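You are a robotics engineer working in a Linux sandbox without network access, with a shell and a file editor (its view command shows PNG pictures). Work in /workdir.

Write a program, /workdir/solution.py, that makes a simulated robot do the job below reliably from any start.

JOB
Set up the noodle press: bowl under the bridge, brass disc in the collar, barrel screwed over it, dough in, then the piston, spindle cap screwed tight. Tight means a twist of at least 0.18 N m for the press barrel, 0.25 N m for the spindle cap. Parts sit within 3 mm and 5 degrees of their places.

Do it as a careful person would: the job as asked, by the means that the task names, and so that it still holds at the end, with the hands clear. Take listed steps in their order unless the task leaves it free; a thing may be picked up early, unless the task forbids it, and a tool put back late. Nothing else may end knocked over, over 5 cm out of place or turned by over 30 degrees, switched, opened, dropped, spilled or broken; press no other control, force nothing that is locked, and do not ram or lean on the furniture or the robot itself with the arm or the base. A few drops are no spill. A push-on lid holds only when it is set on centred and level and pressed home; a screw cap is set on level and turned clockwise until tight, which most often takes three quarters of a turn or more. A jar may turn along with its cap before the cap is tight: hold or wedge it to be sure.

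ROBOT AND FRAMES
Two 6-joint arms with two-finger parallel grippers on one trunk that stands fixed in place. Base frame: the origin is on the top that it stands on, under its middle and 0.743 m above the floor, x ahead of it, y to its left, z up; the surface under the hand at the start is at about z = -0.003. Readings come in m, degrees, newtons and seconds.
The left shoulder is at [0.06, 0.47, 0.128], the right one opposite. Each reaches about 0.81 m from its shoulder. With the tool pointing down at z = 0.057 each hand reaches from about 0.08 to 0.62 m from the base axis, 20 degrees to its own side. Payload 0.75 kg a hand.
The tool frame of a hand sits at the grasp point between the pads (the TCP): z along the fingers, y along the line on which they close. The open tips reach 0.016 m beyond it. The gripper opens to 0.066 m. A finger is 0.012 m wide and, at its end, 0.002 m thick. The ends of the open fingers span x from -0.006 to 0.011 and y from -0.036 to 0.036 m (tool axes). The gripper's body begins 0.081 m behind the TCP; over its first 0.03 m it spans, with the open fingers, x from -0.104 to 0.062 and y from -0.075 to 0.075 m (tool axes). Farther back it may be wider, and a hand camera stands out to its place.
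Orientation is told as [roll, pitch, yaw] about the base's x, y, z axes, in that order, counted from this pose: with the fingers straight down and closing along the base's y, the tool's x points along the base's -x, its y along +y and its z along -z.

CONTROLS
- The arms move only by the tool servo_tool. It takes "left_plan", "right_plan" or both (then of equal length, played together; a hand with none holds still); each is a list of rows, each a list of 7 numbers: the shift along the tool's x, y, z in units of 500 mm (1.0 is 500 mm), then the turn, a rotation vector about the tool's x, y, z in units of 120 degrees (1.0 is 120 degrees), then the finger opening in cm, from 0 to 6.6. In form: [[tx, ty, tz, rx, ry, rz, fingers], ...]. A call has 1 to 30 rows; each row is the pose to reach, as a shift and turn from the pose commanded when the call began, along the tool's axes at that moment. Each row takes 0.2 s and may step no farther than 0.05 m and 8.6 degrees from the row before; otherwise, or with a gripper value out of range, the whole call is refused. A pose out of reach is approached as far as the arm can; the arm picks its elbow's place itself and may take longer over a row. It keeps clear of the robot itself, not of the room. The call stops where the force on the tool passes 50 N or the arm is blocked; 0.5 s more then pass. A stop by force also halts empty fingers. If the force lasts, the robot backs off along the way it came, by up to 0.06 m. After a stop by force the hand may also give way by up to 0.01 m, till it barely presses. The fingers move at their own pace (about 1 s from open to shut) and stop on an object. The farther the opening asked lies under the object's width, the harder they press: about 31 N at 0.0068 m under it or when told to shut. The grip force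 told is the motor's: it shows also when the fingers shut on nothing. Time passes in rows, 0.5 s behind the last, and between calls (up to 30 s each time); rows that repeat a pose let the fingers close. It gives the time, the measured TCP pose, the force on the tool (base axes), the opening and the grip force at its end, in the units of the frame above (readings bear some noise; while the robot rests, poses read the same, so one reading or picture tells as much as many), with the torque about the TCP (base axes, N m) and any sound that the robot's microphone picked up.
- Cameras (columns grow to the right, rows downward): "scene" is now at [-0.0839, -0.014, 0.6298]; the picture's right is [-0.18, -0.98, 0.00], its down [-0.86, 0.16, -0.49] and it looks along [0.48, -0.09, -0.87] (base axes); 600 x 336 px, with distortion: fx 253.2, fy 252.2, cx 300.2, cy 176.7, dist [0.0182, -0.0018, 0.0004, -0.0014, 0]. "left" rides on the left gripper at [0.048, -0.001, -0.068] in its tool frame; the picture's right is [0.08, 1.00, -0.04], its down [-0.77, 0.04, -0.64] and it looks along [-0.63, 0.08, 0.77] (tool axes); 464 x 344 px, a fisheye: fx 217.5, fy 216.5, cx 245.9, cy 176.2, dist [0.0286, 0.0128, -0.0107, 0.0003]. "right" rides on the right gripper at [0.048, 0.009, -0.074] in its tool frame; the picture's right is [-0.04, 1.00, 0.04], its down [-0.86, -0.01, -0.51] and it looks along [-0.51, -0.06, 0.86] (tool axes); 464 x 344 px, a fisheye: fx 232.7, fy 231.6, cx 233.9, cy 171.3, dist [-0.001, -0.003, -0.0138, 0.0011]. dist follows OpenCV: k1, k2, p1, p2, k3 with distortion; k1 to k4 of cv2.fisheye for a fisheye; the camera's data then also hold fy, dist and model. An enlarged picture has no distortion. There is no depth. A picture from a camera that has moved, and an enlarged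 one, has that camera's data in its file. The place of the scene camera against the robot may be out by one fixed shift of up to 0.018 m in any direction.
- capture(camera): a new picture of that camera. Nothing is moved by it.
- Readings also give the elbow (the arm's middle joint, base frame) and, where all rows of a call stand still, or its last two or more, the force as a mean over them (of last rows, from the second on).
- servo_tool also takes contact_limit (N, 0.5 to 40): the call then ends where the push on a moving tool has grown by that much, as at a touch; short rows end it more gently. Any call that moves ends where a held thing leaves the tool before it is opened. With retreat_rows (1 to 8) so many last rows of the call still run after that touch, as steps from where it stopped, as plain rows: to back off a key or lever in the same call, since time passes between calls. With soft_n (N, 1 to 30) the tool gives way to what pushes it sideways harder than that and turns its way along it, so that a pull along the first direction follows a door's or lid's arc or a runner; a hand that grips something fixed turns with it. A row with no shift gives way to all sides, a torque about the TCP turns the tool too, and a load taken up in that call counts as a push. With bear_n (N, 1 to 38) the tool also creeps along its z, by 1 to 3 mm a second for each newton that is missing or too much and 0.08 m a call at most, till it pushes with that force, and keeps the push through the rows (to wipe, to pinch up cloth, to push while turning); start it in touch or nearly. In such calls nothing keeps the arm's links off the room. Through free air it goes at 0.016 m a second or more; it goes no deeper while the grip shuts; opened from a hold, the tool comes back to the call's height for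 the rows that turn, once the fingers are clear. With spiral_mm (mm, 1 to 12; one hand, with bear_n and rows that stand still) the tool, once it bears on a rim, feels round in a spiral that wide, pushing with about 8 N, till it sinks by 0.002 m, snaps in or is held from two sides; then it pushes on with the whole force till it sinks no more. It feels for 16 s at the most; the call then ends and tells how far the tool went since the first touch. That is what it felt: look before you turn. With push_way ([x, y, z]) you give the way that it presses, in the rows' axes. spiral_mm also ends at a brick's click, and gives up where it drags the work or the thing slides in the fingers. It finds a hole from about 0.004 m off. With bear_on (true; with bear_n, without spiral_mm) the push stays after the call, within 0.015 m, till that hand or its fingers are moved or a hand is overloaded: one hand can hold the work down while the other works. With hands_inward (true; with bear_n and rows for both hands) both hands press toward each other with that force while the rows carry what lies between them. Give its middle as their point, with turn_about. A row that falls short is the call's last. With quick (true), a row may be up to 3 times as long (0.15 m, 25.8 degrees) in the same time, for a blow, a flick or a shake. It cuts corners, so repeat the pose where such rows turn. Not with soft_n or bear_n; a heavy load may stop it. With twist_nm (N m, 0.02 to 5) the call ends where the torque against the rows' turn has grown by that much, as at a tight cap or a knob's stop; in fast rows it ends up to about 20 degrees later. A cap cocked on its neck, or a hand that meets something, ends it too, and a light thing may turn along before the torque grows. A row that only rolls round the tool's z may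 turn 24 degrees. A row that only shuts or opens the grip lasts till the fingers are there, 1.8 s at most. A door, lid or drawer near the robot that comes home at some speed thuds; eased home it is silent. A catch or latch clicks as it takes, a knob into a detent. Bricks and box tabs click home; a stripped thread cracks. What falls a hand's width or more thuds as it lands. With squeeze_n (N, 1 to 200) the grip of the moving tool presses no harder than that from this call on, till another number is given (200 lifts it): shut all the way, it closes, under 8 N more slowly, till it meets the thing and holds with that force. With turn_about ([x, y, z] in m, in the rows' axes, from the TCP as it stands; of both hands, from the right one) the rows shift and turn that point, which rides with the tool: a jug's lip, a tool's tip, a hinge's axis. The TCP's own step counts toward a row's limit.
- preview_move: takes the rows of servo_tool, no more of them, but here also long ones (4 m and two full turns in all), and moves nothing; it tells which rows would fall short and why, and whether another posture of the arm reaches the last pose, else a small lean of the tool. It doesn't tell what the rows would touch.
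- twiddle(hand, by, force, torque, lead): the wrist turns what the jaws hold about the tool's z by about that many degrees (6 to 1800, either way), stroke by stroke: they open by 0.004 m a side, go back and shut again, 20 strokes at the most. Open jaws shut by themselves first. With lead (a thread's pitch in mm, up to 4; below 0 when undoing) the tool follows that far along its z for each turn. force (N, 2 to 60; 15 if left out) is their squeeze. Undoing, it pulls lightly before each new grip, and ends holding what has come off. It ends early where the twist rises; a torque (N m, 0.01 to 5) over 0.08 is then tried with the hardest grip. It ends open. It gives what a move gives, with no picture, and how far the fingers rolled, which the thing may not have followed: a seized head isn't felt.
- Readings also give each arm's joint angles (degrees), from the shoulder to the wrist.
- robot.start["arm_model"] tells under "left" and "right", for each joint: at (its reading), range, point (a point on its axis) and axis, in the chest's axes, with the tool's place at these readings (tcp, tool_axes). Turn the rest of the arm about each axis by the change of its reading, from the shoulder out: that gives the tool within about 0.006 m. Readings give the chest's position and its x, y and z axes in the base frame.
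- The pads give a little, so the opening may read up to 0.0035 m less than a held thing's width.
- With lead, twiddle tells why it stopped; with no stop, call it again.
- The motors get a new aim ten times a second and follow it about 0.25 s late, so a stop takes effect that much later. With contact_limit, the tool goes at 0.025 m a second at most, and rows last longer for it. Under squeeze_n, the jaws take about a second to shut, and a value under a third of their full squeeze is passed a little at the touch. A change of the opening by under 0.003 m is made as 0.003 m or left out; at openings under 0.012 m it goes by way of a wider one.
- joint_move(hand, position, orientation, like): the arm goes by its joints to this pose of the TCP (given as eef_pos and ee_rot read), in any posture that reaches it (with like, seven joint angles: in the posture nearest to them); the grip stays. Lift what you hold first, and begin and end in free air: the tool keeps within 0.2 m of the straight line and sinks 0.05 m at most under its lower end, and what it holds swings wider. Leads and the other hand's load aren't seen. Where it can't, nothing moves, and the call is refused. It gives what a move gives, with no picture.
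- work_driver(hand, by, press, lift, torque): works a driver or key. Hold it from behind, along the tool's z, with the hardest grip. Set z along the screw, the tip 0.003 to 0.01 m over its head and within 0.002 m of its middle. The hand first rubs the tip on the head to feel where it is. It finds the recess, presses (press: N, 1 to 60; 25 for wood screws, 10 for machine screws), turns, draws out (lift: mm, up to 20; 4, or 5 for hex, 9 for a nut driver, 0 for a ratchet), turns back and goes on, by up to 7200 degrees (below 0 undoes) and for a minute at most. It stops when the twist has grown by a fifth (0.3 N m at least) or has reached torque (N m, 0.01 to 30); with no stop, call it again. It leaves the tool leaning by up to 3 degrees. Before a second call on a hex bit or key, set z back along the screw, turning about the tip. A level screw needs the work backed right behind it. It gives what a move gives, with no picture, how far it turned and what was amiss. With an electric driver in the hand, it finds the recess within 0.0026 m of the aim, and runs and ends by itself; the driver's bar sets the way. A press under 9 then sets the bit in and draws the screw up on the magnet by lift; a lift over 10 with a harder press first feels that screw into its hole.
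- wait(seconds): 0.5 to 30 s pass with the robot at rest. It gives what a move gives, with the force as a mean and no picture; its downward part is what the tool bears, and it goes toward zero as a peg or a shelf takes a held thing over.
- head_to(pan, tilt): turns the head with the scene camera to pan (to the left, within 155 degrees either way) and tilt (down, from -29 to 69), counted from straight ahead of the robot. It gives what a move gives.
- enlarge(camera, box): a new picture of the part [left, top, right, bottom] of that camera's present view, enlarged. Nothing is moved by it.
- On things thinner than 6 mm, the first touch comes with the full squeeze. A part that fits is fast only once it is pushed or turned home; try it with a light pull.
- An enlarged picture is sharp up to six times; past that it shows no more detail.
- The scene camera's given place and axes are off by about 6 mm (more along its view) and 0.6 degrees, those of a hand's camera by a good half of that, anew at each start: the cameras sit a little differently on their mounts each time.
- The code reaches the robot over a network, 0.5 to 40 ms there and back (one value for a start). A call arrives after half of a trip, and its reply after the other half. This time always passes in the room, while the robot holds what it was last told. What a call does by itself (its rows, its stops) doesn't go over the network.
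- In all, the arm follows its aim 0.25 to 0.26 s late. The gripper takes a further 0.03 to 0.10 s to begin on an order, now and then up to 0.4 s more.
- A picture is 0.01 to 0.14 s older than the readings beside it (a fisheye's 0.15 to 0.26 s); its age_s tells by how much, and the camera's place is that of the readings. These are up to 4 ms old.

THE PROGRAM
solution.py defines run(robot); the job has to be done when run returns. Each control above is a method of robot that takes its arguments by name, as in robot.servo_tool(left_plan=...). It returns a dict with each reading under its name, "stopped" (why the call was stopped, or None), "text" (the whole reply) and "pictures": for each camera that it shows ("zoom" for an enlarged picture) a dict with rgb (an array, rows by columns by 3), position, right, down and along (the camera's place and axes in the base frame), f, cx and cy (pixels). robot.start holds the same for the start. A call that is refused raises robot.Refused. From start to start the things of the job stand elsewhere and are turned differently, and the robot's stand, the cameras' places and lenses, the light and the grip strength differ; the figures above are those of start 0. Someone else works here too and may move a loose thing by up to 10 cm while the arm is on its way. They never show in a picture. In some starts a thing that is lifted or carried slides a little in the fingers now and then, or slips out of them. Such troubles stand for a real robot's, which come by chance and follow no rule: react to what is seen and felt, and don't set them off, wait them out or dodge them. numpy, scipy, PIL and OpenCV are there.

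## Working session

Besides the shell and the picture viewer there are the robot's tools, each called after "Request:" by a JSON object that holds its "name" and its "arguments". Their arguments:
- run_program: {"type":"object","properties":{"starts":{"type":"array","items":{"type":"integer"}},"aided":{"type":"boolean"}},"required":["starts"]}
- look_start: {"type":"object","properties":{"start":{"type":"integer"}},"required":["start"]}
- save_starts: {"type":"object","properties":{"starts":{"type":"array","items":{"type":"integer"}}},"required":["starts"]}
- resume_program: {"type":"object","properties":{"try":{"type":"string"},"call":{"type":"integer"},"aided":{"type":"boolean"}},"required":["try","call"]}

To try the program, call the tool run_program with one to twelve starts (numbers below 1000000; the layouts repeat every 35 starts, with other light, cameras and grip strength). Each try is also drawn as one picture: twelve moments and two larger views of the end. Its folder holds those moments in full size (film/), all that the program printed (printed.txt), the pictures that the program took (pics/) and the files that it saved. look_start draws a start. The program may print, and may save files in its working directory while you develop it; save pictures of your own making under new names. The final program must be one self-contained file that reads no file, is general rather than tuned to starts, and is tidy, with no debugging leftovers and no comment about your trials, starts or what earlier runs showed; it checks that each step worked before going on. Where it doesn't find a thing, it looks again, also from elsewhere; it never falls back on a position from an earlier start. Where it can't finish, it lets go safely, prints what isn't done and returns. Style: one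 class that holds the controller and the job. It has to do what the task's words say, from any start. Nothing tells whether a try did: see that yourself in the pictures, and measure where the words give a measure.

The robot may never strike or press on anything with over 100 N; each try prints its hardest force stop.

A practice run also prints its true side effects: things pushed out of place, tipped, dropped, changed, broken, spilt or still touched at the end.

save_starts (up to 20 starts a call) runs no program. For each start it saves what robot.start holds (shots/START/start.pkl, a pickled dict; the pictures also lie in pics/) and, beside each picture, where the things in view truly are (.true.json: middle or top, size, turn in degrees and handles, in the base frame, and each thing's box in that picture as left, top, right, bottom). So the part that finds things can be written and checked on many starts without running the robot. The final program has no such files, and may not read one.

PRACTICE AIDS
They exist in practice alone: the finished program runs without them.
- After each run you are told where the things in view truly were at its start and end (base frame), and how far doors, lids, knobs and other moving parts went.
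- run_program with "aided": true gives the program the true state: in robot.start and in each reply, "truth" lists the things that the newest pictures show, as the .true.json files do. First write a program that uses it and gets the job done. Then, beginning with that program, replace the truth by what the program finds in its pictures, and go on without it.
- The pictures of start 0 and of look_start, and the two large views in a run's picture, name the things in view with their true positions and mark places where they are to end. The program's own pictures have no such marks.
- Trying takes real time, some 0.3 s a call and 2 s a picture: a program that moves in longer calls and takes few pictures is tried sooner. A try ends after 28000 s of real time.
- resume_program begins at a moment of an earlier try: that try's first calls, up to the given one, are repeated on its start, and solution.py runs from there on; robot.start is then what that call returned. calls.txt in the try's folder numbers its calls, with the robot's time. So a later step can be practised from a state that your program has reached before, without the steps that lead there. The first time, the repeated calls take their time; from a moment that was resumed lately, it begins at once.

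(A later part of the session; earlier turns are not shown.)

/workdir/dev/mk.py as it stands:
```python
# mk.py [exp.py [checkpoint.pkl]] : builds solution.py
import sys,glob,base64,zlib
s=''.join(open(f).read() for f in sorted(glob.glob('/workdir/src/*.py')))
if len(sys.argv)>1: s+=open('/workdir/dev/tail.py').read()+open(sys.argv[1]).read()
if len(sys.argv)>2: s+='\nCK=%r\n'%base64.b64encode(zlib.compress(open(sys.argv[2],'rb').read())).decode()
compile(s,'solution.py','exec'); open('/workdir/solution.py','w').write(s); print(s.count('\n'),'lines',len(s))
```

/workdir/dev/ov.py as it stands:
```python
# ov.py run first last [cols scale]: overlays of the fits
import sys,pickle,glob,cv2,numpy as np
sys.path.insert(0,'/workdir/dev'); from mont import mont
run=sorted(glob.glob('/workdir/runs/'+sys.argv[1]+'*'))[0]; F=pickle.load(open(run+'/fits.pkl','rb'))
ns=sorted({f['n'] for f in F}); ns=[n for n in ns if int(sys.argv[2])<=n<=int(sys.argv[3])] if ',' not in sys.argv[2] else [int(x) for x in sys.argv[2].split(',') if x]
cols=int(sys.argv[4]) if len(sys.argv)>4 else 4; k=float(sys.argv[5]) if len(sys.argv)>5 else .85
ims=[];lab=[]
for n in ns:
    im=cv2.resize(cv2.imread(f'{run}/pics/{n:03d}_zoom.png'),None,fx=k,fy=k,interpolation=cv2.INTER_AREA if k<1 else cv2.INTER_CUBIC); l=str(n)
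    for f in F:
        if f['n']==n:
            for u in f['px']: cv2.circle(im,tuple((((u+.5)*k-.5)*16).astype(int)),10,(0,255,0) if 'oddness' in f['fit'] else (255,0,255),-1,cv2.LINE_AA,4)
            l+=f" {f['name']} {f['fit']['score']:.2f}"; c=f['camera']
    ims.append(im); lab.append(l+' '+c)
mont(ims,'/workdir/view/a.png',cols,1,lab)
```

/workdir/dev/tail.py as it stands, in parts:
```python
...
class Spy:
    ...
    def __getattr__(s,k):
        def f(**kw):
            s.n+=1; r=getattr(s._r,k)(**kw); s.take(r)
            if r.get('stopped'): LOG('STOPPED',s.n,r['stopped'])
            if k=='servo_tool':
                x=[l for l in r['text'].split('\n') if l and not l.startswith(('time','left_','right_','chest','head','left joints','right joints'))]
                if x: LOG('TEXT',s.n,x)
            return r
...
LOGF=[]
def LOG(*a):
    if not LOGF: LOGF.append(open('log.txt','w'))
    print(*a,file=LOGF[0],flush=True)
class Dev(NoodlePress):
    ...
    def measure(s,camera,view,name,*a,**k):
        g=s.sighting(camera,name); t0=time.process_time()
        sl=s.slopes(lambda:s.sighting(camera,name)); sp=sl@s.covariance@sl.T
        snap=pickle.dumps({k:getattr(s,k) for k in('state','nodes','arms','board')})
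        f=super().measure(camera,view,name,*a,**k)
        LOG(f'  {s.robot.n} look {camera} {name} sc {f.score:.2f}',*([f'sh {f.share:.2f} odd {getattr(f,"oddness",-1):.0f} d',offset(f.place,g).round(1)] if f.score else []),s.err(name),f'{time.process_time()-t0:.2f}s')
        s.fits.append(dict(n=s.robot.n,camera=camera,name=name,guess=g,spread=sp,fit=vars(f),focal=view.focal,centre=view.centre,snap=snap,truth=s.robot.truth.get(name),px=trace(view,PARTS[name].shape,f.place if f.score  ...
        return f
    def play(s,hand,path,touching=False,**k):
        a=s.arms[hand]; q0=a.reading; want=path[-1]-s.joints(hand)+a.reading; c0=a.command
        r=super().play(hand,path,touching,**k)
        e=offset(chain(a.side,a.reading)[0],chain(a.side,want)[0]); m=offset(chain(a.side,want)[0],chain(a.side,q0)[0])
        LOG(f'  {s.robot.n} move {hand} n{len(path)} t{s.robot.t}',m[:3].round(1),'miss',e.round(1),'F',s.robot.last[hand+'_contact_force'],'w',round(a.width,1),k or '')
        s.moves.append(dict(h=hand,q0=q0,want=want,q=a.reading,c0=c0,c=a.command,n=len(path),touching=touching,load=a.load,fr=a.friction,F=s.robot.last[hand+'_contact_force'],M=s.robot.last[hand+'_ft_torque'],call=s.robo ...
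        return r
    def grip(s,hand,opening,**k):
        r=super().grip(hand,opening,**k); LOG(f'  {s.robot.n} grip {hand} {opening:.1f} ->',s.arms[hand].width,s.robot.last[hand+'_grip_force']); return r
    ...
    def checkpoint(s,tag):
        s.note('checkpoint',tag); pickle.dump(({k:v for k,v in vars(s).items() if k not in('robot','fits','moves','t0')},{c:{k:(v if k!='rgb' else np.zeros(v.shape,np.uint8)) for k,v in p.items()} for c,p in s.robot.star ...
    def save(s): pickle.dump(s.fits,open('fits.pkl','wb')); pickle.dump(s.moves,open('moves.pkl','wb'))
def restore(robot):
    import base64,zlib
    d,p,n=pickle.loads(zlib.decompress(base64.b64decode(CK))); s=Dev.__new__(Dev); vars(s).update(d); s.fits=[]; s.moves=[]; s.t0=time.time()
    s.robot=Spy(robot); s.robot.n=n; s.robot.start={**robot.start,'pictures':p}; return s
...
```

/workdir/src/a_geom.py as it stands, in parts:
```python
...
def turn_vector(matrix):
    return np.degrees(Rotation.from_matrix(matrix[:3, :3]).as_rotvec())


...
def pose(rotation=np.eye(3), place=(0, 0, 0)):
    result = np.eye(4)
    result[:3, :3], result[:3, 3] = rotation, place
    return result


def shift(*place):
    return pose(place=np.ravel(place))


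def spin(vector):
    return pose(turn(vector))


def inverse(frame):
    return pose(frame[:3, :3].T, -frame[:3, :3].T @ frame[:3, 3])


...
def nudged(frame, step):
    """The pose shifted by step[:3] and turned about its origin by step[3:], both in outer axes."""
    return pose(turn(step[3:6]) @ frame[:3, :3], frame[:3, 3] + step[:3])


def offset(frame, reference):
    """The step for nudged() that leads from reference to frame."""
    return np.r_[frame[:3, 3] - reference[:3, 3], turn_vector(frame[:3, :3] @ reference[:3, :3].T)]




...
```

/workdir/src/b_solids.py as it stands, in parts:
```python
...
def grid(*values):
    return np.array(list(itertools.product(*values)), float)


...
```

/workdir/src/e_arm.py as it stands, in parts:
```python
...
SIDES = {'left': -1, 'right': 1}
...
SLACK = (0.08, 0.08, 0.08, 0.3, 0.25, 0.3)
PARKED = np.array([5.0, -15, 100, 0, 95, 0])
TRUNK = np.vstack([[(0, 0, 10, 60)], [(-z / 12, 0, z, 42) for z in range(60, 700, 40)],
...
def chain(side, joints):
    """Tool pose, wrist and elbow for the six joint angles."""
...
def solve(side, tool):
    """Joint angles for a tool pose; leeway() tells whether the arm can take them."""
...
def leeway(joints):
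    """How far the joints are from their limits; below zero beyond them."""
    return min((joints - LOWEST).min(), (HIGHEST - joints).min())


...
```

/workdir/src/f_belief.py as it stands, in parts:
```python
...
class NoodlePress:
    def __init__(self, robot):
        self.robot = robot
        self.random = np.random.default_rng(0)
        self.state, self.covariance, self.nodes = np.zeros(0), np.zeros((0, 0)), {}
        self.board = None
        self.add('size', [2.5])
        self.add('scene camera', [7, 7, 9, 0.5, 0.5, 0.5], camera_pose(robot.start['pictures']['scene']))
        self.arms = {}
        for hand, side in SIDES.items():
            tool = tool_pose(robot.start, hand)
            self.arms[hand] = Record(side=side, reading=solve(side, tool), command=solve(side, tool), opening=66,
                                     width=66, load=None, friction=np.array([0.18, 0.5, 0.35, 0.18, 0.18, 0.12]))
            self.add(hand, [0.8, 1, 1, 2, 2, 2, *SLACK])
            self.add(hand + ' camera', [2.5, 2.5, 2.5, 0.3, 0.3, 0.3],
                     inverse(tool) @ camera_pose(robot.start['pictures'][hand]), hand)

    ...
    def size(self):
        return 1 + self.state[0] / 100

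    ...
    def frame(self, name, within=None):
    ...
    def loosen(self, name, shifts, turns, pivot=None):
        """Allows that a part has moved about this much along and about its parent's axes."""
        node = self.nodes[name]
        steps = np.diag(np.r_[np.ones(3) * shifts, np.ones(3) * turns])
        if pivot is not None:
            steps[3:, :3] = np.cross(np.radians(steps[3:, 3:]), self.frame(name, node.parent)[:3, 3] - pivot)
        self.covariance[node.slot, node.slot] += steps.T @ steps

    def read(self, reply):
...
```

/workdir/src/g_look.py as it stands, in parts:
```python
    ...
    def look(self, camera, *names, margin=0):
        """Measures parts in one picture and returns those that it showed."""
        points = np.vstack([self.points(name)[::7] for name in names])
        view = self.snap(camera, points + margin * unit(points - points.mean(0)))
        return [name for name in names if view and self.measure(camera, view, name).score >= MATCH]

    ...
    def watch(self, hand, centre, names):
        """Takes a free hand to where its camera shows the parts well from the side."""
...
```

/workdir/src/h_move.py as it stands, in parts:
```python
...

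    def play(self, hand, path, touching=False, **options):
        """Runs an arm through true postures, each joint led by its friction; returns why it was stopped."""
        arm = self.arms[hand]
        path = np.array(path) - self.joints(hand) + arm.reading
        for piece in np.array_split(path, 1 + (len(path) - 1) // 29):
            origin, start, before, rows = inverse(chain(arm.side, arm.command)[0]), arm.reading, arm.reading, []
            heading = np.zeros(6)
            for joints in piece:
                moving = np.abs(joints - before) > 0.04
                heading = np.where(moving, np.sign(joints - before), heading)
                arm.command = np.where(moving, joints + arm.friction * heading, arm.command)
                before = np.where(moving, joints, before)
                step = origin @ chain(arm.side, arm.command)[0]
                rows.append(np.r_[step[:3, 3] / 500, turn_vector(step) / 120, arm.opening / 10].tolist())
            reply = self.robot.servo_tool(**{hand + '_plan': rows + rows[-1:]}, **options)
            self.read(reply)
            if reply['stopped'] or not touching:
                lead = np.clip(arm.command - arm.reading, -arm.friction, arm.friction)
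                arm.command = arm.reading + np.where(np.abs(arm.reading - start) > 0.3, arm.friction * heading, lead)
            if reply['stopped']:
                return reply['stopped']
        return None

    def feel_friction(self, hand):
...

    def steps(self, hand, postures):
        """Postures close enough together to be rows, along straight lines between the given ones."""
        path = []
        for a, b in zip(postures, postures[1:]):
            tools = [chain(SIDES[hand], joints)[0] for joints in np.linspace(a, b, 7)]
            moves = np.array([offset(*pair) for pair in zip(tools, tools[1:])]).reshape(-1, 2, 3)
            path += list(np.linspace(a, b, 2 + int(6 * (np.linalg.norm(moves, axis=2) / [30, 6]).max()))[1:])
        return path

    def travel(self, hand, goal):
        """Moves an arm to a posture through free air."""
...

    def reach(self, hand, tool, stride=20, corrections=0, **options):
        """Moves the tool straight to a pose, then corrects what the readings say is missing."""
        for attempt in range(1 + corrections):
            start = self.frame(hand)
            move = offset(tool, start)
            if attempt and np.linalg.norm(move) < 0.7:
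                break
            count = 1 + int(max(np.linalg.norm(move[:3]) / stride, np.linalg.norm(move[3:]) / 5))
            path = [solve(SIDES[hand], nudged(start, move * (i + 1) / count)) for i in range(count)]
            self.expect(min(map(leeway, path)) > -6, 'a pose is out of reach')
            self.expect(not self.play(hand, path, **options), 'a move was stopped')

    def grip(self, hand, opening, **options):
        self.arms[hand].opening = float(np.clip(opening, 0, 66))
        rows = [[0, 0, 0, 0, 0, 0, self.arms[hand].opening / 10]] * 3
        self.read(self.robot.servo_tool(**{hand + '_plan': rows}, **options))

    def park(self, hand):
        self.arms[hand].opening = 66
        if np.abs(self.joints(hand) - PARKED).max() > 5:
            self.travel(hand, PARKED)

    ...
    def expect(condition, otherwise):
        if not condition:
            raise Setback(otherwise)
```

Request:
{"name": "run_program", "arguments": {"starts": [0], "aided": true}}

```text
start 0: the program ran to its end; ended at 143 s after 93 calls; force stops 0; side effects: none; picture: runs/012_start0/film.png
truly, at the start (base frame, m): noodle press stand middle [0.188, -0.08, 0.051], turned 43.0 degrees; blue-rimmed bowl middle [0.157, -0.283, 0.028], turned 125.0 degrees; press bridge middle [0.39, -0.171, 0.015], turned 63.0 degrees; brass noodle disc middle [0.457, 0.087, 0.014], turned -85.0 degrees; rice dough roll middle [0.359, 0.248, 0.027], turned 150.0 degrees; green piston middle [0.505, 0.23, 0.018], turned 15.0 degrees; press barrel middle [0.245, 0.125, 0.032], turned 83.0 degrees; spindle cap middle [0.27, 0.309, 0.017], turned -94.0 degrees; blue board middle [0.308, -0.058, 0.002], turned 80.0 degrees; slotted steel disc middle [0.419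, 0.003, 0.014], turned 80.0 degrees
truly, at the end (base frame, m): noodle press stand middle [0.188, -0.08, 0.051], turned 43.0 degrees; blue-rimmed bowl middle [0.157, -0.283, 0.028], turned 125.0 degrees; press bridge middle [0.39, -0.171, 0.015], turned 63.0 degrees; brass noodle disc middle [0.457, 0.087, 0.014], turned -85.0 degrees; rice dough roll middle [0.359, 0.248, 0.027], turned 150.0 degrees; green piston middle [0.505, 0.23, 0.018], turned 15.0 degrees; press barrel middle [0.245, 0.125, 0.032], turned 83.0 degrees; spindle cap middle [0.27, 0.309, 0.017], turned -94.0 degrees; blue board middle [0.308, -0.058, 0.002], turned 80.0 degrees; slotted steel disc middle [0.419, 0.003, 0.014], turned 80.0 degrees; red gift box left inner wall middle [0.394, 0.631, -0.002], turned to -0.0 degrees (shut 90.0, open 0.0); red gift box left wall top middle [0.395, 0.663, -0.002], turned to -0.0 degrees (shut 90.0, open 0.0); red gift box left outer wall middle [0.396, 0.695, -0.002], turned to -0.0 degrees (shut 90.0, open 0.0); red gift box left back ear middle [0.32, 0.71, -0.002], turned to 0.0 degrees (shut 90.0, open 0.0); red gift box left front ear middle [0.474, 0.704, -0.002], turned to -0.0 degrees (shut 90.0, open 0.0); red gift box left lid wing middle [0.242, 0.721, -0.002], turned to 0.0 degrees (shut 90.0, open 0.0)
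truly, parts that move: red gift box left inner wall turns from 90 (shut) to 0 (open) degrees: -0 at the start, -0 to -0 on the way, -0 at the end; red gift box left wall top turns from 90 (shut) to 0 (open) degrees: -0 at the start, -0 to -0 on the way, -0 at the end; red gift box left outer wall turns from 90 (shut) to 0 (open) degrees: -0 at the start, -0 to -0 on the way, -0 at the end; red gift box left back ear turns from 90 (shut) to 0 (open) degrees: 0 at the start, 0 to 0 on the way, 0 at the end; red gift box left front ear turns from 90 (shut) to 0 (open) degrees: -0 at the start, -0 to -0 on the way, -0 at the end; red gift box left lid wing turns from 90 (shut) to 0 (open) degrees: 0 at the start, 0 to 0 on the way, 0 at the end
a [0.1  0.09 0.26 0.16 0.16 0.18] [0.05 0.4  0.26 0.11 0.17 0.13]
b [0.18 0.21 0.23 0.19 0.16 0.22] [0.18 0.36 0.36 0.15 0.11 0.14]
c [0.1  0.17 0.3  0.19 0.23 0.27] [0.07 0.22 0.14 0.15 0.16 0.15]
d [0.11 0.12 0.25 0.19 0.32 0.29] [0.37 0.27 0.22 0.36 0.23 0.31]
e [0.09 0.16 0.3  0.15 0.35 0.19] [0.34 0.63 0.21 0.44 0.23 0.15]
4 2 [ 0.    0.5  -3.5  -0.17  0.1   0.1 ] [-2.1  1.1 -4.5]
4 2 [-0.6  -0.4  -2.1  -0.09  0.05 -0.  ] [-0.4  1.  -0.5]
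4 2 [-0.3   0.5   1.3   0.17 -0.1   0.  ] [-1.2  0.8 -0.5]
4 5 [-0.3   0.2   1.2   0.14  0.04  0.02] [-0.6  0.9 -1.4]
4 5 [-0.7  0.1 -1.   0.  -0.   0. ] [-1.3  0.1 -1.2]
4 5 [-0.3 -0.  -2.4  0.  -0.  -0. ] [-1.7  0.8 -2.2]
12 3 [-0.2  0.3 -0.1 -0.   0.   0. ] [-1.8  0.6 -5. ]
12 3 [-0.8   0.2   0.5   0.05  0.09  0.02] [0.6 1.5 0.2]
12 3 [-0.4  1.5  0.5  0.   0.  -0. ] [-0.6  0.8  0.1]
12 7 [-0.2   0.4  -1.6   0.05  0.09  0.02] [-1.6  0.9 -0.4]
12 7 [-0.1   0.5  -0.9   0.05  0.09  0.02] [-1.4  1.5  1. ]
12 7 [-0.3 -0.4 -0.1 -0.   0.  -0. ] [-0.9  0.9 -1.8]
[-0.   -0.1   0.14 -0.   -0.09  0.04] [0.04 0.05 0.07 0.05 0.06 0.06] [ 0.    0.14  1.71 -0.01 -1.85  0.04]
```

```bash
cd /workdir; python3 - <<'E'
p='/workdir/src/h_move.py'; s=open(p).read()
a=s.index("    def play("); b=s.index("    def steps(")
s=s[:a]+'''    def play(self, hand, path, touching=False, **options):
        """Runs an arm through true postures, each joint led by its friction; returns why it was stopped."""
        arm = self.arms[hand]
        path = np.array(path) - self.joints(hand) + arm.reading
        for piece in np.array_split(path, 1 + (len(path) - 1) // 29):
            origin, before, run, rows = inverse(chain(arm.side, arm.command)[0]), arm.reading, np.zeros(6), []
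            for joints in piece:
                step = np.where(np.abs(joints - before) > 0.06, joints - before, 0)
                run, before = np.where(run * step < 0, step, run + step), before + step
                arm.command = np.where(step != 0, joints + FRICTION * np.sign(step), arm.command)
                row = origin @ chain(arm.side, arm.command)[0]
                rows.append(np.r_[row[:3, 3] / 500, turn_vector(row) / 120, arm.opening / 10].tolist())
            reply = self.robot.servo_tool(**{hand + '_plan': rows + rows[-1:]}, **options)
            self.read(reply)
            if reply['stopped']:
                arm.command = arm.reading
                return reply['stopped']
            if not touching:
                lead = np.clip(arm.command - arm.reading, -FRICTION, FRICTION)
                arm.command = arm.reading + np.where(np.abs(run) > 0.4, FRICTION * np.sign(run), lead)
        return None

'''+s[b:]
a=s.index("    def reach("); b=s.index("    def grip(")
s=s[:a]+'''    def reach(self, hand, tool, stride=20, touching=False):
        """Moves the tool straight to a pose."""
        start = self.frame(hand)
        move = offset(tool, start)
        count = 1 + int(max(np.linalg.norm(move[:3]) / stride, np.linalg.norm(move[3:]) / 5))
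        path = [solve(SIDES[hand], nudged(start, move * (i + 1) / count)) for i in range(count)]
        self.expect(min(map(leeway, path)) > -6, 'a pose is out of reach')
        self.expect(not self.play(hand, path, touching), 'a move was stopped')

    def settle(self, hand, tool, spot, onward):
        """Brings a spot of the tool exactly to where it is in a pose, from which the tool will go onward.

        The joints stick and jump, so only those are moved that promise a gain, and each takes a run-up.
        """
        side, weights = SIDES[hand], np.array([1, 1, 1, 0.7, 0.7, 0.7])

        def miss(joints):
            error = offset(tool @ shift(spot), chain(side, joints)[0] @ shift(spot))
            return weights * (error - np.r_[0.75 * onward * (error[:3] @ onward), 0, 0, 0])
        run_up = RUN_UP * np.where(solve(side, shift(5 * onward) @ tool) > solve(side, tool), 1, -1)
        for _ in range(7):
            here = self.joints(hand)
            slopes = np.array([miss(here) - miss(here + step) for step in np.eye(6)]).T
            choices = []
            for used in grid(*[(0, 1)] * 6):
                change = used * np.linalg.lstsq(slopes * used, miss(here), rcond=None)[0]
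                left = np.square(miss(here + change)).sum() + np.square(slopes * used * SCATTER).sum()
                choices.append((left, used, change))
            _, used, change = min(choices, key=lambda choice: choice[0])
            if not used.any() or np.linalg.norm(miss(here)) < 0.6:
                return
            self.expect(not self.play(hand, self.steps(hand, [here, here + change - used * run_up, here + change])),
                        'a move was stopped')

'''+s[b:]
open(p,'w').write(s)
p='/workdir/src/e_arm.py'; s=open(p).read()
s=s.replace('''PARKED =''','''FRICTION = np.array([0.12, 0.6, 0.42, 0.2, 0.22, 0.1])
SCATTER = np.array([0.06, 0.15, 0.15, 0.11, 0.11, 0.15])
RUN_UP = np.array([0.5, 0.9, 0.9, 0.7, 0.7, 0.7])
PARKED =''')
open(p,'w').write(s)
p='/workdir/src/f_belief.py'; s=open(p).read()
s=s.replace(''', friction=np.array([0.18, 0.5, 0.35, 0.18, 0.18, 0.12]))''',')')
open(p,'w').write(s)
p='/workdir/dev/tail.py'; s=open(p).read()
s=s.replace('fr=a.friction,','').replace("'F',s.robot.last[hand+'_contact_force'],","'F',s.robot.last[hand+'_contact_force'],'Mz',s.robot.last[hand+'_ft_torque'][2],")
s=s.replace("    def grip(s,","""    def settle(s,hand,tool,spot,onward):
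        n=s.robot.n; super().settle(hand,tool,spot,onward); LOG(f'  {s.robot.n} settled in {s.robot.n-n}',offset(s.frame(hand)@shift(spot),tool@shift(spot)).round(1))
    def grip(s,""")
s=s.replace("def LOG(*a):\n    if not LOGF: LOGF.append(open('log.txt','w'))\n    print(*a,file=LOGF[0],flush=True)","def LOG(*a):\n    if not LOGF: LOGF.append(open('log.txt','w'))\n    import re; print(re.sub(' +',' ',' '.join(map(str,a))).replace('[ ','[').replace(' ]',']'),file=LOGF[0],flush=True)")
open(p,'w').write(s)
E
cat > dev/e3.py <<'E'
def tr(s,*names):
    s.robot.capture(camera='scene'); LOG('   truth',[(n,(np.array(s.robot.truth[n]['centre'])*1000).round().tolist(),s.robot.truth[n]['yaw'],s.robot.truth[n]['tilt']) for n in names if n in s.robot.fresh])
def main(s):
    h='right'; o='left'; name='barrel'; s.park(o)
    room=s.room(h)
    g=shift(0,0,84*s.size())@spin(180*Y)
    B=[b for b in range(0,360,5) if leeway(solve(1,s.frame(name)@spin(b*Z)@g))>0]
    b=min(B,key=lambda b:solve(1,s.frame(name)@spin(b*Z)@g)[5]); g=spin(b*Z)@g
    s.arms[h].opening=66
    s.travel(h,solve(1,s.frame(name)@g@shift(0,0,-45)))
    s.watch(o,s.frame(name)[:3,3],[name,'bridge'])
    s.reach(h,s.frame(name)@g@shift(0,0,-25))
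    for c in(o,h): s.look(c,'bridge',name)
    s.settle(h,s.frame(name)@g@shift(0,0,-22),10*Z,-Z)
    s.reach(h,s.frame(name)@g,stride=6)
    s.grip(h,0,squeeze_n=200); tr(s,'stand',name)
    s.checkpoint('held')
    A=s.frame(h)
    for k in range(10):
        r=s.play(h,[solve(1,shift(0,0,-3-k*.3)@A@spin((k*32+a)*Z)) for a in np.arange(1,9)*4],touching=True,twist_nm=.4)
        LOG(s.arms[h].command-s.arms[h].reading); tr(s,'stand',name)
        if r: break
    s.grip(h,60); s.loosen(name,3,1); s.look(o,'bridge',name); LOG(s.frame(name,'bridge')[:3,3]/s.size()); tr(s,'stand',name)
    s.checkpoint('turned')
E
ls runs/011_start0; python3 dev/mk.py dev/e3.py runs/011_start0/ck_164_screw.pkl
```

```text
calls.txt
ck_128_barrel.pkl
ck_164_screw.pkl
ck_23_bowl.pkl
ck_56_bridge.pkl
ck_92_disc.pkl
film
film.png
fits.pkl
log.txt
moves.pkl
pics
printed.txt
solution.py
999 lines 95415
```

Request:
{"name": "resume_program", "arguments": {"try": "011_start0", "call": 164, "aided": true}}

```text
start 0: the program ran to its end; ended at 280 s after 38 calls; force stops 0; side effects: the hand isn't clear of np barrel; picture: runs/013_start0/film.png
truly, at the start (base frame, m): noodle press stand middle [0.188, -0.08, 0.051], turned 43.0 degrees; blue-rimmed bowl middle [0.157, -0.283, 0.028], turned 125.0 degrees; press bridge middle [0.39, -0.171, 0.015], turned 63.0 degrees; brass noodle disc middle [0.457, 0.087, 0.014], turned -85.0 degrees; rice dough roll middle [0.359, 0.248, 0.027], turned 150.0 degrees; green piston middle [0.505, 0.23, 0.018], turned 15.0 degrees; press barrel middle [0.245, 0.125, 0.032], turned 83.0 degrees; spindle cap middle [0.27, 0.309, 0.017], turned -94.0 degrees; blue board middle [0.308, -0.058, 0.002], turned 80.0 degrees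; slotted steel disc middle [0.419, 0.003, 0.014], turned 80.0 degrees
truly, at the end (base frame, m): noodle press stand middle [0.189, -0.08, 0.051], turned 43.0 degrees; blue-rimmed bowl middle [0.19, -0.081, 0.041], turned 147.0 degrees; press bridge middle [0.189, -0.079, 0.08], turned 42.0 degrees; brass noodle disc middle [0.189, -0.079, 0.09], turned -138.0 degrees; rice dough roll middle [0.359, 0.248, 0.027], turned 150.0 degrees; green piston middle [0.505, 0.23, 0.018], turned 15.0 degrees; press barrel middle [0.189, -0.079, 0.128], turned 80.0 degrees; spindle cap middle [0.27, 0.309, 0.017], turned -94.0 degrees; blue board middle [0.308, -0.058, 0.002], turned 80.0 degrees; slotted steel disc middle [0.419, 0.003, 0.014], turned 80.0 degrees
truly, parts that move: red gift box left inner wall turns from 90 (shut) to 0 (open) degrees: -0 at the start, -0 to -0 on the way, -0 at the end; red gift box left wall top turns from 90 (shut) to 0 (open) degrees: -0 at the start, -0 to -0 on the way, -0 at the end; red gift box left outer wall turns from 90 (shut) to 0 (open) degrees: -0 at the start, -0 to -0 on the way, -0 at the end; red gift box left back ear turns from 90 (shut) to 0 (open) degrees: 0 at the start, 0 to 0 on the way, 0 at the end; red gift box left lid wing turns from 90 (shut) to 0 (open) degrees: 0 at the start, 0 to 0 on the way, 0 at the end; red gift box left front ear turns from 90 (shut) to 0 (open) degrees: -0 at the start, -0 to -0 on the way, -0 at the end; red gift box back wall turns from 90 (shut) to 0 (open) degrees: -0 at the start, -0 to -0 on the way, -0 at the end
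```

```bash
cd /workdir; cut -c1-170 runs/013_start0/log.txt; ls runs/013_start0 runs/013_start0/pics | head -30; tail -3 runs/013_start0/calls.txt | cut -c1-200
```

```text
 165 move left n25 t229.2 [171.4 498.8 71.9] miss [-0.5 -2.4 -5.3 -1.9 -0. -0.3] F [2.6, -1.0, 2.2] Mz 0.01 w 65.7 
 167 move right n31 t237.0 [-109. 10.2 72.2] miss [-0.9 0. -0.2 0. -0.4 0.3] F [3.0, 9.3, 2.8] Mz -0.02 w 66.1 
 169 move left n32 t245.1 [-136.1 -437.7 -101.1] miss [0.7 -0.4 -0.8 0.4 -0.4 -0.1] F [1.3, -0.9, 3.0] Mz -0.2 w 65.7 
 170 move right n1 t246.0 [1.4 0.6 -19.8] miss [0.3 0.1 0.8 0.3 0.2 -0.2] F [-0.4, -0.9, 1.3] Mz 0.0 w 66.1 
 171 look left bridge sc 0.73 sh 0.53 odd 5 d [1.1 1.1 -1.9 0.4 0.6 -0.1] err [-1.59 -1.55 -0.21] tilt 0.4/0 0.25s
 171 look left barrel sc 0.73 sh 1.00 odd 2 d [-0.3 0.4 -0.4 -0.2 0. 0.1] err [-1.53 -1.52 -0.43] tilt 0.1/0 0.06s
 172 look right bridge sc 0.93 sh 0.21 odd 1 d [1.1 0.6 -0.6 0.2 0.5 -0.1] err [-1.64 -1.53 -0.17] tilt 0.4/0 0.19s
 172 look right barrel sc 0.75 sh 0.98 odd 1 d [-0. 0.1 -0.1 0.3 -0.3 0.] err [-1.43 -1.62 -0.6] tilt 0.2/0 0.06s
 173 move right n2 t247.8 [-0.2 -0.5 -2.5] miss [-0.3 -0.5 -1.5 -0.4 0.2 -0.] F [-1.1, -1.7, 1.5] Mz -0.01 w 66.1 
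 174 move right n2 t248.9 [0.6 0.4 1.5] miss [-0.6 -0.2 0.2 0.1 0.2 -0.] F [-1.5, -2.8, -0.7] Mz 0.0 w 66.1 
 175 move right n2 t250.1 [0.5 -0.2 -0.] miss [0.2 1. 0.1 0.3 -0. -0.] F [-0.4, 1.3, 2.1] Mz -0.01 w 66.1 
 176 move right n2 t251.2 [-0.2 -0.6 -0.] miss [0.1 0.3 -0.1 0. -0.1 -0.] F [-1.6, -1.5, 2.0] Mz 0.02 w 66.1 
 176 settled in 4 [0. 0.4 0.9 -0.2 0.4 -0.]
 177 move right n4 t252.8 [-0. -0.2 -22.9] miss [0.9 -0.1 1.7 0.1 0. 0.] F [-0.2, 1.2, 3.1] Mz 0.01 w 66.1 
 178 grip right 0.0 -> 47.9 30.2
 truth [('stand', [188.0, -80.0, 51.0], 43.0, 0), ('barrel', [189.0, -80.0, 129.0], 40.0, 0)]
== 179 t254.3 real23 cpu2 checkpoint held
 180 move right n8 t256.7 [0. 0. -3.] miss [0.3 0.4 2.4 0.3 -0.1 0.2] F [0.3, 0.0, 6.9] Mz 0.03 w 47.9 {'twist_nm': 0.4}
[-0.1 0.8 0.61 0.18 -0.28 0.31]
 truth [('stand', [188.0, -80.0, 51.0], 43.0, 0), ('barrel', [189.0, -79.0, 129.0], 9.0, 0)]
 182 move right n8 t259.1 [-0.4 -0.3 -2.9] miss [0.3 0.3 2.4 0.3 -0.1 -0.1] F [0.5, 2.4, 13.5] Mz 0.07 w 47.9 {'twist_nm': 0.4}
[-0.06 0.83 0.57 0.16 -0.25 0.03]
 truth [('stand', [188.0, -80.0, 51.0], 43.0, 0), ('barrel', [189.0, -79.0, 129.0], -24.0, 0)]
 184 move right n8 t261.4 [-0.3 -0.3 -2.8] miss [0.1 0.2 2.6 0.4 -0.1 0.2] F [-1.8, -2.8, 6.7] Mz 0.03 w 47.9 {'twist_nm': 0.4}
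[-0.06 0.87 0.54 0.12 -0.26 0.36]
 truth [('stand', [188.0, -80.0, 51.0], 43.0, 0), ('barrel', [189.0, -79.0, 129.0], -56.0, 0)]
 186 move right n8 t263.8 [-0.2 -0.1 -2.9] miss [-0.1 0. 2.7 0.3 -0.1 0.] F [0.4, 0.6, 10.0] Mz 0.03 w 47.9 {'twist_nm': 0.4}
[-0.11 0.88 0.56 0.15 -0.33 0.13]
 truth [('stand', [188.0, -80.0, 51.0], 43.0, 0), ('barrel', [189.0, -79.0, 129.0], -88.0, 0)]
 188 move right n8 t266.1 [0.1 -0. -3.] miss [-0.3 0. 2.8 0.3 -0.1 0.1] F [-0.7, -1.9, 6.8] Mz 0.05 w 47.9 {'twist_nm': 0.4}
[-0.16 0.94 0.49 0.2 -0.26 0.19]
 truth [('stand', [188.0, -80.0, 51.0], 43.0, 0), ('barrel', [189.0, -79.0, 129.0], -120.0, 0)]
 190 move right n8 t268.5 [0.3 -0. -3.1] miss [-0.4 0.2 3. 0.4 -0.2 0.] F [0.5, 1.4, 14.2] Mz 0.06 w 47.9 {'twist_nm': 0.4}
[-0.19 0.93 0.54 0.22 -0.27 0.05]
 truth [('stand', [189.0, -80.0, 51.0], 43.0, 0), ('barrel', [189.0, -79.0, 128.0], -152.0, 0)]
 192 move right n8 t270.9 [0.4 -0.2 -3.3] miss [-0. 0. 3.2 0.3 -0. 0.1] F [-1.6, -3.3, 7.3] Mz 0.03 w 47.9 {'twist_nm': 0.4}
[-0.09 0.91 0.61 0.11 -0.38 0.26]
 truth [('stand', [189.0, -80.0, 51.0], 43.0, 0), ('barrel', [189.0, -79.0, 128.0], 176.0, 0)]
 194 move right n8 t273.2 [0. -0. -3.5] miss [0.1 0. 3.2 0.4 -0.1 0.2] F [0.4, 1.4, 10.3] Mz 0.06 w 47.9 {'twist_nm': 0.4}
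[-0.09 0.96 0.55 -0.25 -0.29 0.36]
 truth [('stand', [189.0, -80.0, 51.0], 43.0, 0), ('barrel', [189.0, -79.0, 128.0], 144.0, 1)]
 196 move right n8 t275.6 [-0.1 -0. -3.5] miss [-0.1 0.4 3. 0.4 -0.1 0.5] F [-0.3, 2.1, 7.3] Mz 0.07 w 47.9 {'twist_nm': 0.4}
[-0.14 0.89 0.6 -0.23 -0.28 0.61]
 truth [('stand', [188.0, -80.0, 51.0], 43.0, 0), ('barrel', [189.0, -79.0, 128.0], 112.0, 1)]
 198 move right n8 t278.0 [0.1 -0.4 -3.3] miss [0.1 0.8 3.1 0.5 -0.2 0.1] F [-0.3, 0.2, 6.5] Mz -0.02 w 47.9 {'twist_nm': 0.4}
[-0.17 0.91 0.59 -0.16 -0.14 0.19]
 truth [('stand', [189.0, -80.0, 51.0], 43.0, 0), ('barrel', [189.0, -79.0, 128.0], 80.0, 0)]
 200 grip right 60.0 -> 60.0 0.1
 201 look left bridge sc 0.67 sh 0.53 odd 7 d [0.7 0.1 -0.8 -0.1 -0.4 -0.2] err [-1.35 -2.55 -0.33] tilt 0.5/0 0.06s
 201 look left barrel sc 0.70 sh 1.00 odd 0 d [-0.3 -1.2 -0.8 -0.1 -0. 0.1] err [-1.6 -2.07 -0.9] tilt 0.2/0 0.19s
[0.28 0.59 14.65]
 truth [('stand', [189.0, -80.0, 51.0], 43.0, 0), ('barrel', [189.0, -79.0, 128.0], 80.0, 0)]
== 202 t279.3 real78 cpu2 checkpoint turned
== 202 t279.3 real78 cpu2 end
runs/013_start0:
calls.txt
ck_179_held.pkl
ck_202_turned.pkl
film
film.png
fits.pkl
log.txt
moves.pkl
pics
printed.txt
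solution.py

runs/013_start0/pics:
193_zoom.json
193_zoom.png
202_zoom.json
202_zoom.png
203_zoom.json
203_zoom.png
210_scene.json
210_scene.png
212_scene.json
212_scene.png
214_scene.json
214_scene.png
216_scene.json
216_scene.png
218_scene.json
218_scene.png
200 279.3 s servo_tool
201 279.4 s enlarge
202 279.6 s capture
```

```bash
cd /workdir; ls runs/011_start0/pics | head -8; python3 - <<'E'
p='/workdir/dev/tail.py'; s=open(p).read()
s=s.replace("s.n+=1; r=getattr","s.n+=1; s.z+=k=='enlarge'; r=getattr").replace("s.n=0;","s.n=0; s.z=-1;").replace("dict(n=s.robot.n,camera","dict(n=s.robot.n,z=s.robot.z,camera")
s=s.replace("def restore(","""def tr(s,*names):
    s.robot.capture(camera='scene'); LOG('   truth',[(n,(np.array(s.robot.truth[n]['centre'])*1000).round().tolist(),s.robot.truth[n]['yaw'],s.robot.truth[n]['tilt']) for n in names if n in s.robot.fresh])
def restore(""")
open(p,'w').write(s)
p='/workdir/dev/ov.py'; s=open(p).read()
s=s.replace("cv2.imread(f'{run}/pics/{n:03d}_zoom.png')","cv2.imread(ZF[[f['z'] for f in F if f['n']==n][0]])").replace("ims=[];lab=[]","ims=[];lab=[]; ZF=sorted(glob.glob(run+'/pics/*_zoom.png'),key=lambda f:int(f.split('/')[-1].split('_')[0]))")
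open(p,'w').write(s)
E
cat > dev/e3.py <<'E'
def main(s):
    h='right'; o='left'; name='barrel'
    for rep in range(3):
        A=s.frame(h); s.play(h,[solve(1,A@spin(-a*Z)) for a in np.arange(0,321,8)]); s.grip(h,0); A=s.frame(h)
        for k in range(5):
            r=s.play(h,[solve(1,shift(0,0,-3-k*.3)@A@spin((k*64+a)*Z)) for a in np.arange(1,17)*4],touching=True,twist_nm=.4)
            LOG(s.arms[h].command-s.arms[h].reading,s.frame(h)[2,3]); tr(s,'stand',name)
            if r: break
        s.grip(h,60); s.loosen(name,3,1); s.loosen('stand',3,5); s.look(o,'stand','bridge',name); LOG(s.frame(name,'bridge')[:3,3]/s.size()); tr(s,'stand',name)
        s.checkpoint('turned')
        if r or abs(s.robot.truth['stand']['yaw']-43)>3: break
E
python3 dev/mk.py dev/e3.py runs/013_start0/ck_202_turned.pkl
```

```text
000_left.json
000_left.png
000_right.json
000_right.png
000_scene.json
000_scene.png
013_zoom.json
013_zoom.png
988 lines 95244
```

Request:
{"name": "resume_program", "arguments": {"try": "013_start0", "call": 202, "aided": true}}

```text
start 0: the program ran to its end; ended at 338 s after 28 calls; force stops 0; side effects: the hand isn't clear of np barrel; picture: runs/014_start0/film.png
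truly, at the start (base frame, m): noodle press stand middle [0.188, -0.08, 0.051], turned 43.0 degrees; blue-rimmed bowl middle [0.157, -0.283, 0.028], turned 125.0 degrees; press bridge middle [0.39, -0.171, 0.015], turned 63.0 degrees; brass noodle disc middle [0.457, 0.087, 0.014], turned -85.0 degrees; rice dough roll middle [0.359, 0.248, 0.027], turned 150.0 degrees; green piston middle [0.505, 0.23, 0.018], turned 15.0 degrees; press barrel middle [0.245, 0.125, 0.032], turned 83.0 degrees; spindle cap middle [0.27, 0.309, 0.017], turned -94.0 degrees; blue board middle [0.308, -0.058, 0.002], turned 80.0 degrees; slotted steel disc middle [0.419, 0.003, 0.014], turned 80.0 degrees
truly, at the end (base frame, m): noodle press stand middle [0.188, -0.079, 0.051], turned 43.0 degrees; blue-rimmed bowl middle [0.19, -0.081, 0.041], turned 147.0 degrees; press bridge middle [0.188, -0.08, 0.08], turned 43.0 degrees; brass noodle disc middle [0.188, -0.08, 0.09], turned -138.0 degrees; rice dough roll middle [0.359, 0.248, 0.027], turned 150.0 degrees; green piston middle [0.505, 0.23, 0.018], turned 15.0 degrees; press barrel middle [0.188, -0.08, 0.125], turned -51.0 degrees; spindle cap middle [0.27, 0.309, 0.017], turned -94.0 degrees; blue board middle [0.308, -0.057, 0.002], turned 80.0 degrees; slotted steel disc middle [0.419, 0.003, 0.014], turned 80.0 degrees
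truly, parts that move: red gift box left inner wall turns from 90 (shut) to 0 (open) degrees: -0 at the start, -0 to -0 on the way, -0 at the end; red gift box left wall top turns from 90 (shut) to 0 (open) degrees: -0 at the start, -0 to -0 on the way, -0 at the end; red gift box left outer wall turns from 90 (shut) to 0 (open) degrees: -0 at the start, -0 to -0 on the way, -0 at the end; red gift box left back ear turns from 90 (shut) to 0 (open) degrees: 0 at the start, 0 to 0 on the way, 0 at the end; red gift box left lid wing turns from 90 (shut) to 0 (open) degrees: 0 at the start, 0 to 0 on the way, 0 at the end; red gift box left front ear turns from 90 (shut) to 0 (open) degrees: -0 at the start, -0 to -0 on the way, -0 at the end; red gift box back wall turns from 90 (shut) to 0 (open) degrees: -0 at the start, -0 to -0 on the way, -0 at the end
```

```bash
cd /workdir; cut -c1-250 runs/014_start0/log.txt
```

```text
 204 move right n41 t289.3 [0. 0. 0.] miss [-1.4 0.8 0.8 0.1 0.1 0.] F [1.7, 5.2, -1.5] Mz 0.02 w 60.0 
 205 grip right 0.0 -> 46.699999999999996 31.2
 206 move right n16 t294.6 [0. 0. -3.] miss [0.9 -1.1 2.5 0.3 -0.2 0.6] F [-0.1, -1.8, 9.6] Mz 0.06 w 46.7 {'twist_nm': 0.4}
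[0.16 1.07 0.26 0.16 -0.16 0.8] 164.2534671673028
 truth [('stand', [189.0, -80.0, 51.0], 43.0, 0), ('barrel', [189.0, -79.0, 128.0], 17.0, 0)]
 208 move right n16 t298.6 [-0.9 1.1 -2.8] miss [0.2 -0.1 2.7 0.3 -0.2 0.3] F [-0.4, -4.3, 2.8] Mz 0.02 w 46.7 {'twist_nm': 0.4}
[0.11 0.88 -0.29 0.29 -0.29 0.37] 164.15735895139272
 truth [('stand', [189.0, -80.0, 51.0], 43.0, 0), ('barrel', [189.0, -78.0, 127.0], -48.0, 0)]
 210 move right n16 t302.5 [-0.2 0.1 -3.] miss [0.5 -0.4 2.5 0.3 -0.2 0.4] F [0.2, -2.9, 7.9] Mz 0.03 w 46.7 {'twist_nm': 0.4}
[0.15 0.94 0.43 0.31 -0.24 0.53] 163.65779137047244
 truth [('stand', [189.0, -79.0, 51.0], 43.0, 0), ('barrel', [189.0, -79.0, 127.0], -112.0, 0)]
 212 move right n16 t306.5 [-0.5 0.4 -2.8] miss [0.4 -0.2 2.1 0.3 -0.1 0.6] F [2.7, 4.9, 13.7] Mz 0.08 w 46.7 {'twist_nm': 0.4}
[0.18 0.89 0.37 0.21 -0.19 0.74] 162.95056316243617
 truth [('stand', [189.0, -79.0, 51.0], 43.0, 0), ('barrel', [189.0, -79.0, 126.0], -175.0, 0)]
 214 move right n16 t310.4 [-0.4 0.2 -2.4] miss [0.2 0.1 1.9 0.3 -0.2 0.2] F [1.1, 1.1, 7.1] Mz 0.07 w 46.7 {'twist_nm': 0.4}
[0.11 0.88 0.31 0.26 -0.05 0.3] 162.45324234742773
 truth [('stand', [189.0, -79.0, 51.0], 43.0, 0), ('barrel', [189.0, -78.0, 126.0], 120.0, 0)]
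 216 grip right 60.0 -> 60.0 0.1
 217 look left stand sc 0.61 sh 0.24 odd 0 d [-0.2 -0.7 0.7 0. -0.2 -0.1] err [-1.82 -3.27 -1.25] tilt 0.2/0 0.20s
 217 look left bridge sc 0.68 sh 0.52 odd 4 d [-0.3 0.6 -1.3 -0.6 0.2 0.2] err [-1.82 -3.05 -0.56] tilt 0.1/0 0.06s
 217 look left barrel sc 0.69 sh 1.00 odd 0 d [0.1 -1.8 0. 0.4 0. -0.1] err [-2.19 -2.84 -0.82] tilt 0.2/0 0.19s
[-0.08 0.29 12.93]
 truth [('stand', [189.0, -79.0, 51.0], 43.0, 0), ('barrel', [189.0, -78.0, 126.0], 120.0, 0)]
== 218 t311.8 real58 cpu1 checkpoint turned
 220 move right n41 t322.0 [0. 0. 0.] miss [-0.1 -0.9 -0.6 -0.3 -0.1 -0.1] F [-0.4, 1.4, -2.4] Mz -0.03 w 60.0 
 221 grip right 0.0 -> 47.9 31.0
 222 move right n16 t327.5 [0. 0. -3.] miss [0.4 0.1 2.6 0.5 -0.2 0.1] F [0.0, 2.3, 11.3] Mz 0.08 w 47.9 {'twist_nm': 0.4}
[-0.07 1. 0.36 0.15 -0.02 0.19] 159.49784265432487
 truth [('stand', [189.0, -79.0, 51.0], 43.0, 0), ('barrel', [189.0, -79.0, 126.0], 56.0, 1)]
 224 move right n16 t331.4 [-0.4 -0.1 -2.9] miss [-0.1 -0. 2.3 0.4 0. 0.4] F [2.0, 3.6, 7.3] Mz 0.06 w 47.9 {'twist_nm': 0.4}
[-0.02 0.92 0.37 0.05 0.26 0.6] 158.88617628844094
 truth [('stand', [188.0, -79.0, 51.0], 43.0, 1), ('barrel', [188.0, -81.0, 126.0], -7.0, 1)]
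STOPPED 226 stopped in row 17 (right hand): the torque grew by the amount asked; the commanded pose is now the measured one
TEXT 226 ['stopped in row 17 (right hand): the torque grew by the amount asked; the commanded pose is now the measured one']
 226 move right n16 t335.8 [0.1 0. -2.6] miss [-0.8 -1. 1.2 -0.1 -0.2 6.3] F [-0.2, -2.6, 0.3] Mz -0.15 w 46.7 {'twist_nm': 0.4}
[0. 0. 0. 0. 0. 0.] 157.52858290604968
 truth [('stand', [188.0, -79.0, 51.0], 43.0, 0), ('barrel', [188.0, -80.0, 125.0], -51.0, 0)]
 228 grip right 60.0 -> 60.0 0.1
 229 look left stand sc 0.64 sh 0.23 odd 0 d [-0. -0.5 0.4 0.6 -0.2 -0.3] err [-0.92 -3.27 -1.34] tilt 0.3/0 0.18s
 229 look left bridge sc 0.69 sh 0.48 odd 11 d [-0.8 0.4 0.3 -0.6 0.6 0.3] err [-1.49 -1.65 -0.24] tilt 0.2/0 0.05s
 229 look left barrel sc 0.70 sh 1.00 odd 0 d [-0.1 -1. 0. -0.4 0. -0.3] err [-1.74 -1.52 -0.43] tilt 0.1/0 0.18s
[-0.18 0.28 11.95]
 truth [('stand', [188.0, -79.0, 51.0], 43.0, 0), ('barrel', [188.0, -80.0, 125.0], -51.0, 0)]
== 230 t337.1 real92 cpu2 checkpoint turned
== 230 t337.1 real92 cpu2 end
```

```bash
cd /workdir
cat > dev/e3.py <<'E'
def main(s):
    h='right'; o='left'; name='barrel'
    A=s.frame(h); s.play(h,[solve(1,A@spin(-a*Z)) for a in np.arange(0,321,8)]); s.grip(h,0); A=s.frame(h)
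    s.play(h,[solve(1,shift(0,0,-3)@A@spin(a*Z)) for a in np.arange(1,27)*6],touching=True)
    for a in range(159,225,3):
        r=s.play(h,[solve(1,shift(0,0,-3.5)@A@spin(b*Z)) for b in(a-1.5,a)],touching=True)
        s.robot.enlarge(camera='left',box=[0,0,464,344]); t=s.robot.truth
        print(a,'hand',round(turn_vector(inverse(A)@s.frame(h))[2]%360,1),'barrel',(120-t[name]['yaw'])%360,'stand',t['stand']['yaw'],'M',s.robot.last['right_ft_torque'],s.robot.last['right_contact_force'],s.arms[h].width)
        if r: break
E
python3 dev/mk.py dev/e3.py runs/014_start0/ck_218_turned.pkl
```

```text
986 lines 95209
```

Request:
{"name": "resume_program", "arguments": {"try": "014_start0", "call": 218, "aided": true}}

```text
start 0: the program ran to its end; ended at 356 s after 48 calls; force stops 0; side effects: np barrel is still touched; picture: runs/015_start0/film.png
truly, at the start (base frame, m): noodle press stand middle [0.188, -0.08, 0.051], turned 43.0 degrees; blue-rimmed bowl middle [0.157, -0.283, 0.028], turned 125.0 degrees; press bridge middle [0.39, -0.171, 0.015], turned 63.0 degrees; brass noodle disc middle [0.457, 0.087, 0.014], turned -85.0 degrees; rice dough roll middle [0.359, 0.248, 0.027], turned 150.0 degrees; green piston middle [0.505, 0.23, 0.018], turned 15.0 degrees; press barrel middle [0.245, 0.125, 0.032], turned 83.0 degrees; spindle cap middle [0.27, 0.309, 0.017], turned -94.0 degrees; blue board middle [0.308, -0.058, 0.002], turned 80.0 degrees; slotted steel disc middle [0.419, 0.003, 0.014], turned 80.0 degrees
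truly, at the end (base frame, m): noodle press stand middle [0.188, -0.077, 0.051], turned 41.0 degrees; blue-rimmed bowl middle [0.19, -0.078, 0.041], turned 146.0 degrees; press bridge middle [0.189, -0.076, 0.081], turned 40.0 degrees; brass noodle disc middle [0.189, -0.076, 0.091], turned -140.0 degrees; rice dough roll middle [0.359, 0.248, 0.027], turned 150.0 degrees; green piston middle [0.505, 0.23, 0.018], turned 15.0 degrees; press barrel middle [0.188, -0.075, 0.126], turned -54.0 degrees; spindle cap middle [0.27, 0.309, 0.017], turned -94.0 degrees; blue board middle [0.308, -0.057, 0.002], turned 80.0 degrees; slotted steel disc middle [0.419, 0.003, 0.014], turned 80.0 degrees
159 hand 158.1 barrel 158.0 stand 43.0 M [-0.07, 0.03, 0.14] [-1.0, -3.4, 1.5] 47.9
162 hand 160.8 barrel 161.0 stand 43.0 M [0.17, -0.27, 0.16] [-1.4, -6.8, 0.9] 47.9
165 hand 163.8 barrel 164.0 stand 43.0 M [0.02, 0.02, 0.22] [0.1, -3.5, 0.4] 47.9
168 hand 166.4 barrel 166.0 stand 43.0 M [0.05, -0.27, 0.22] [1.2, -4.5, -0.3] 47.9
171 hand 169.4 barrel 169.0 stand 43.0 M [-0.1, -0.23, 0.23] [-0.1, -3.7, 1.8] 47.9
174 hand 172.2 barrel 172.0 stand 43.0 M [0.09, -0.27, 0.23] [0.0, -5.7, 0.9] 47.9
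177 hand 174.3 barrel 173.0 stand 43.0 M [0.12, 0.0, 0.44] [0.1, -3.8, 0.1] 47.9
180 hand 177.5 barrel 173.0 stand 43.0 M [-0.04, -0.05, 0.38] [-0.5, -3.3, 2.5] 47.9
183 hand 182.1 barrel 172.0 stand 43.0 M [-0.16, 0.05, 0.14] [-1.6, -5.6, 0.7] 47.1
186 hand 183.9 barrel 173.0 stand 43.0 M [0.09, 0.08, 0.37] [-1.5, -5.2, 0.4] 46.699999999999996
189 hand 184.9 barrel 173.0 stand 42.0 M [0.07, -0.08, 0.59] [0.6, -1.9, 1.1] 46.699999999999996
192 hand 187.1 barrel 173.0 stand 42.0 M [0.13, -0.09, 0.78] [-0.1, -5.7, 0.6] 46.699999999999996
195 hand 190.0 barrel 173.0 stand 42.0 M [0.13, -0.14, 0.81] [-0.8, -5.3, 0.3] 47.1
198 hand 193.7 barrel 173.0 stand 42.0 M [-0.02, -0.03, 0.66] [-2.4, -7.9, 1.3] 47.5
201 hand 196.2 barrel 173.0 stand 42.0 M [0.09, -0.05, 0.69] [-2.9, -8.8, 1.6] 47.9
204 hand 201.4 barrel 173.0 stand 42.0 M [-0.33, -0.02, 0.37] [-3.8, -8.8, 4.5] 47.1
207 hand 203.5 barrel 173.0 stand 42.0 M [-0.32, 0.11, 0.4] [-4.0, -6.0, 3.8] 46.699999999999996
210 hand 206.1 barrel 173.0 stand 42.0 M [-0.29, 0.11, 0.51] [-3.6, -7.0, 4.1] 46.699999999999996
213 hand 208.2 barrel 173.0 stand 41.0 M [-0.12, 0.04, 0.61] [-3.4, -6.1, 5.0] 46.699999999999996
216 hand 210.8 barrel 174.0 stand 41.0 M [-0.14, -0.2, 0.64] [-4.5, -6.7, 4.8] 46.699999999999996
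219 hand 215.5 barrel 174.0 stand 41.0 M [-0.27, 0.17, 0.33] [-4.3, -4.1, 3.1] 45.6
222 hand 220.0 barrel 174.0 stand 41.0 M [-0.21, 0.03, 0.12] [-6.2, -6.6, 3.5] 44.1
```

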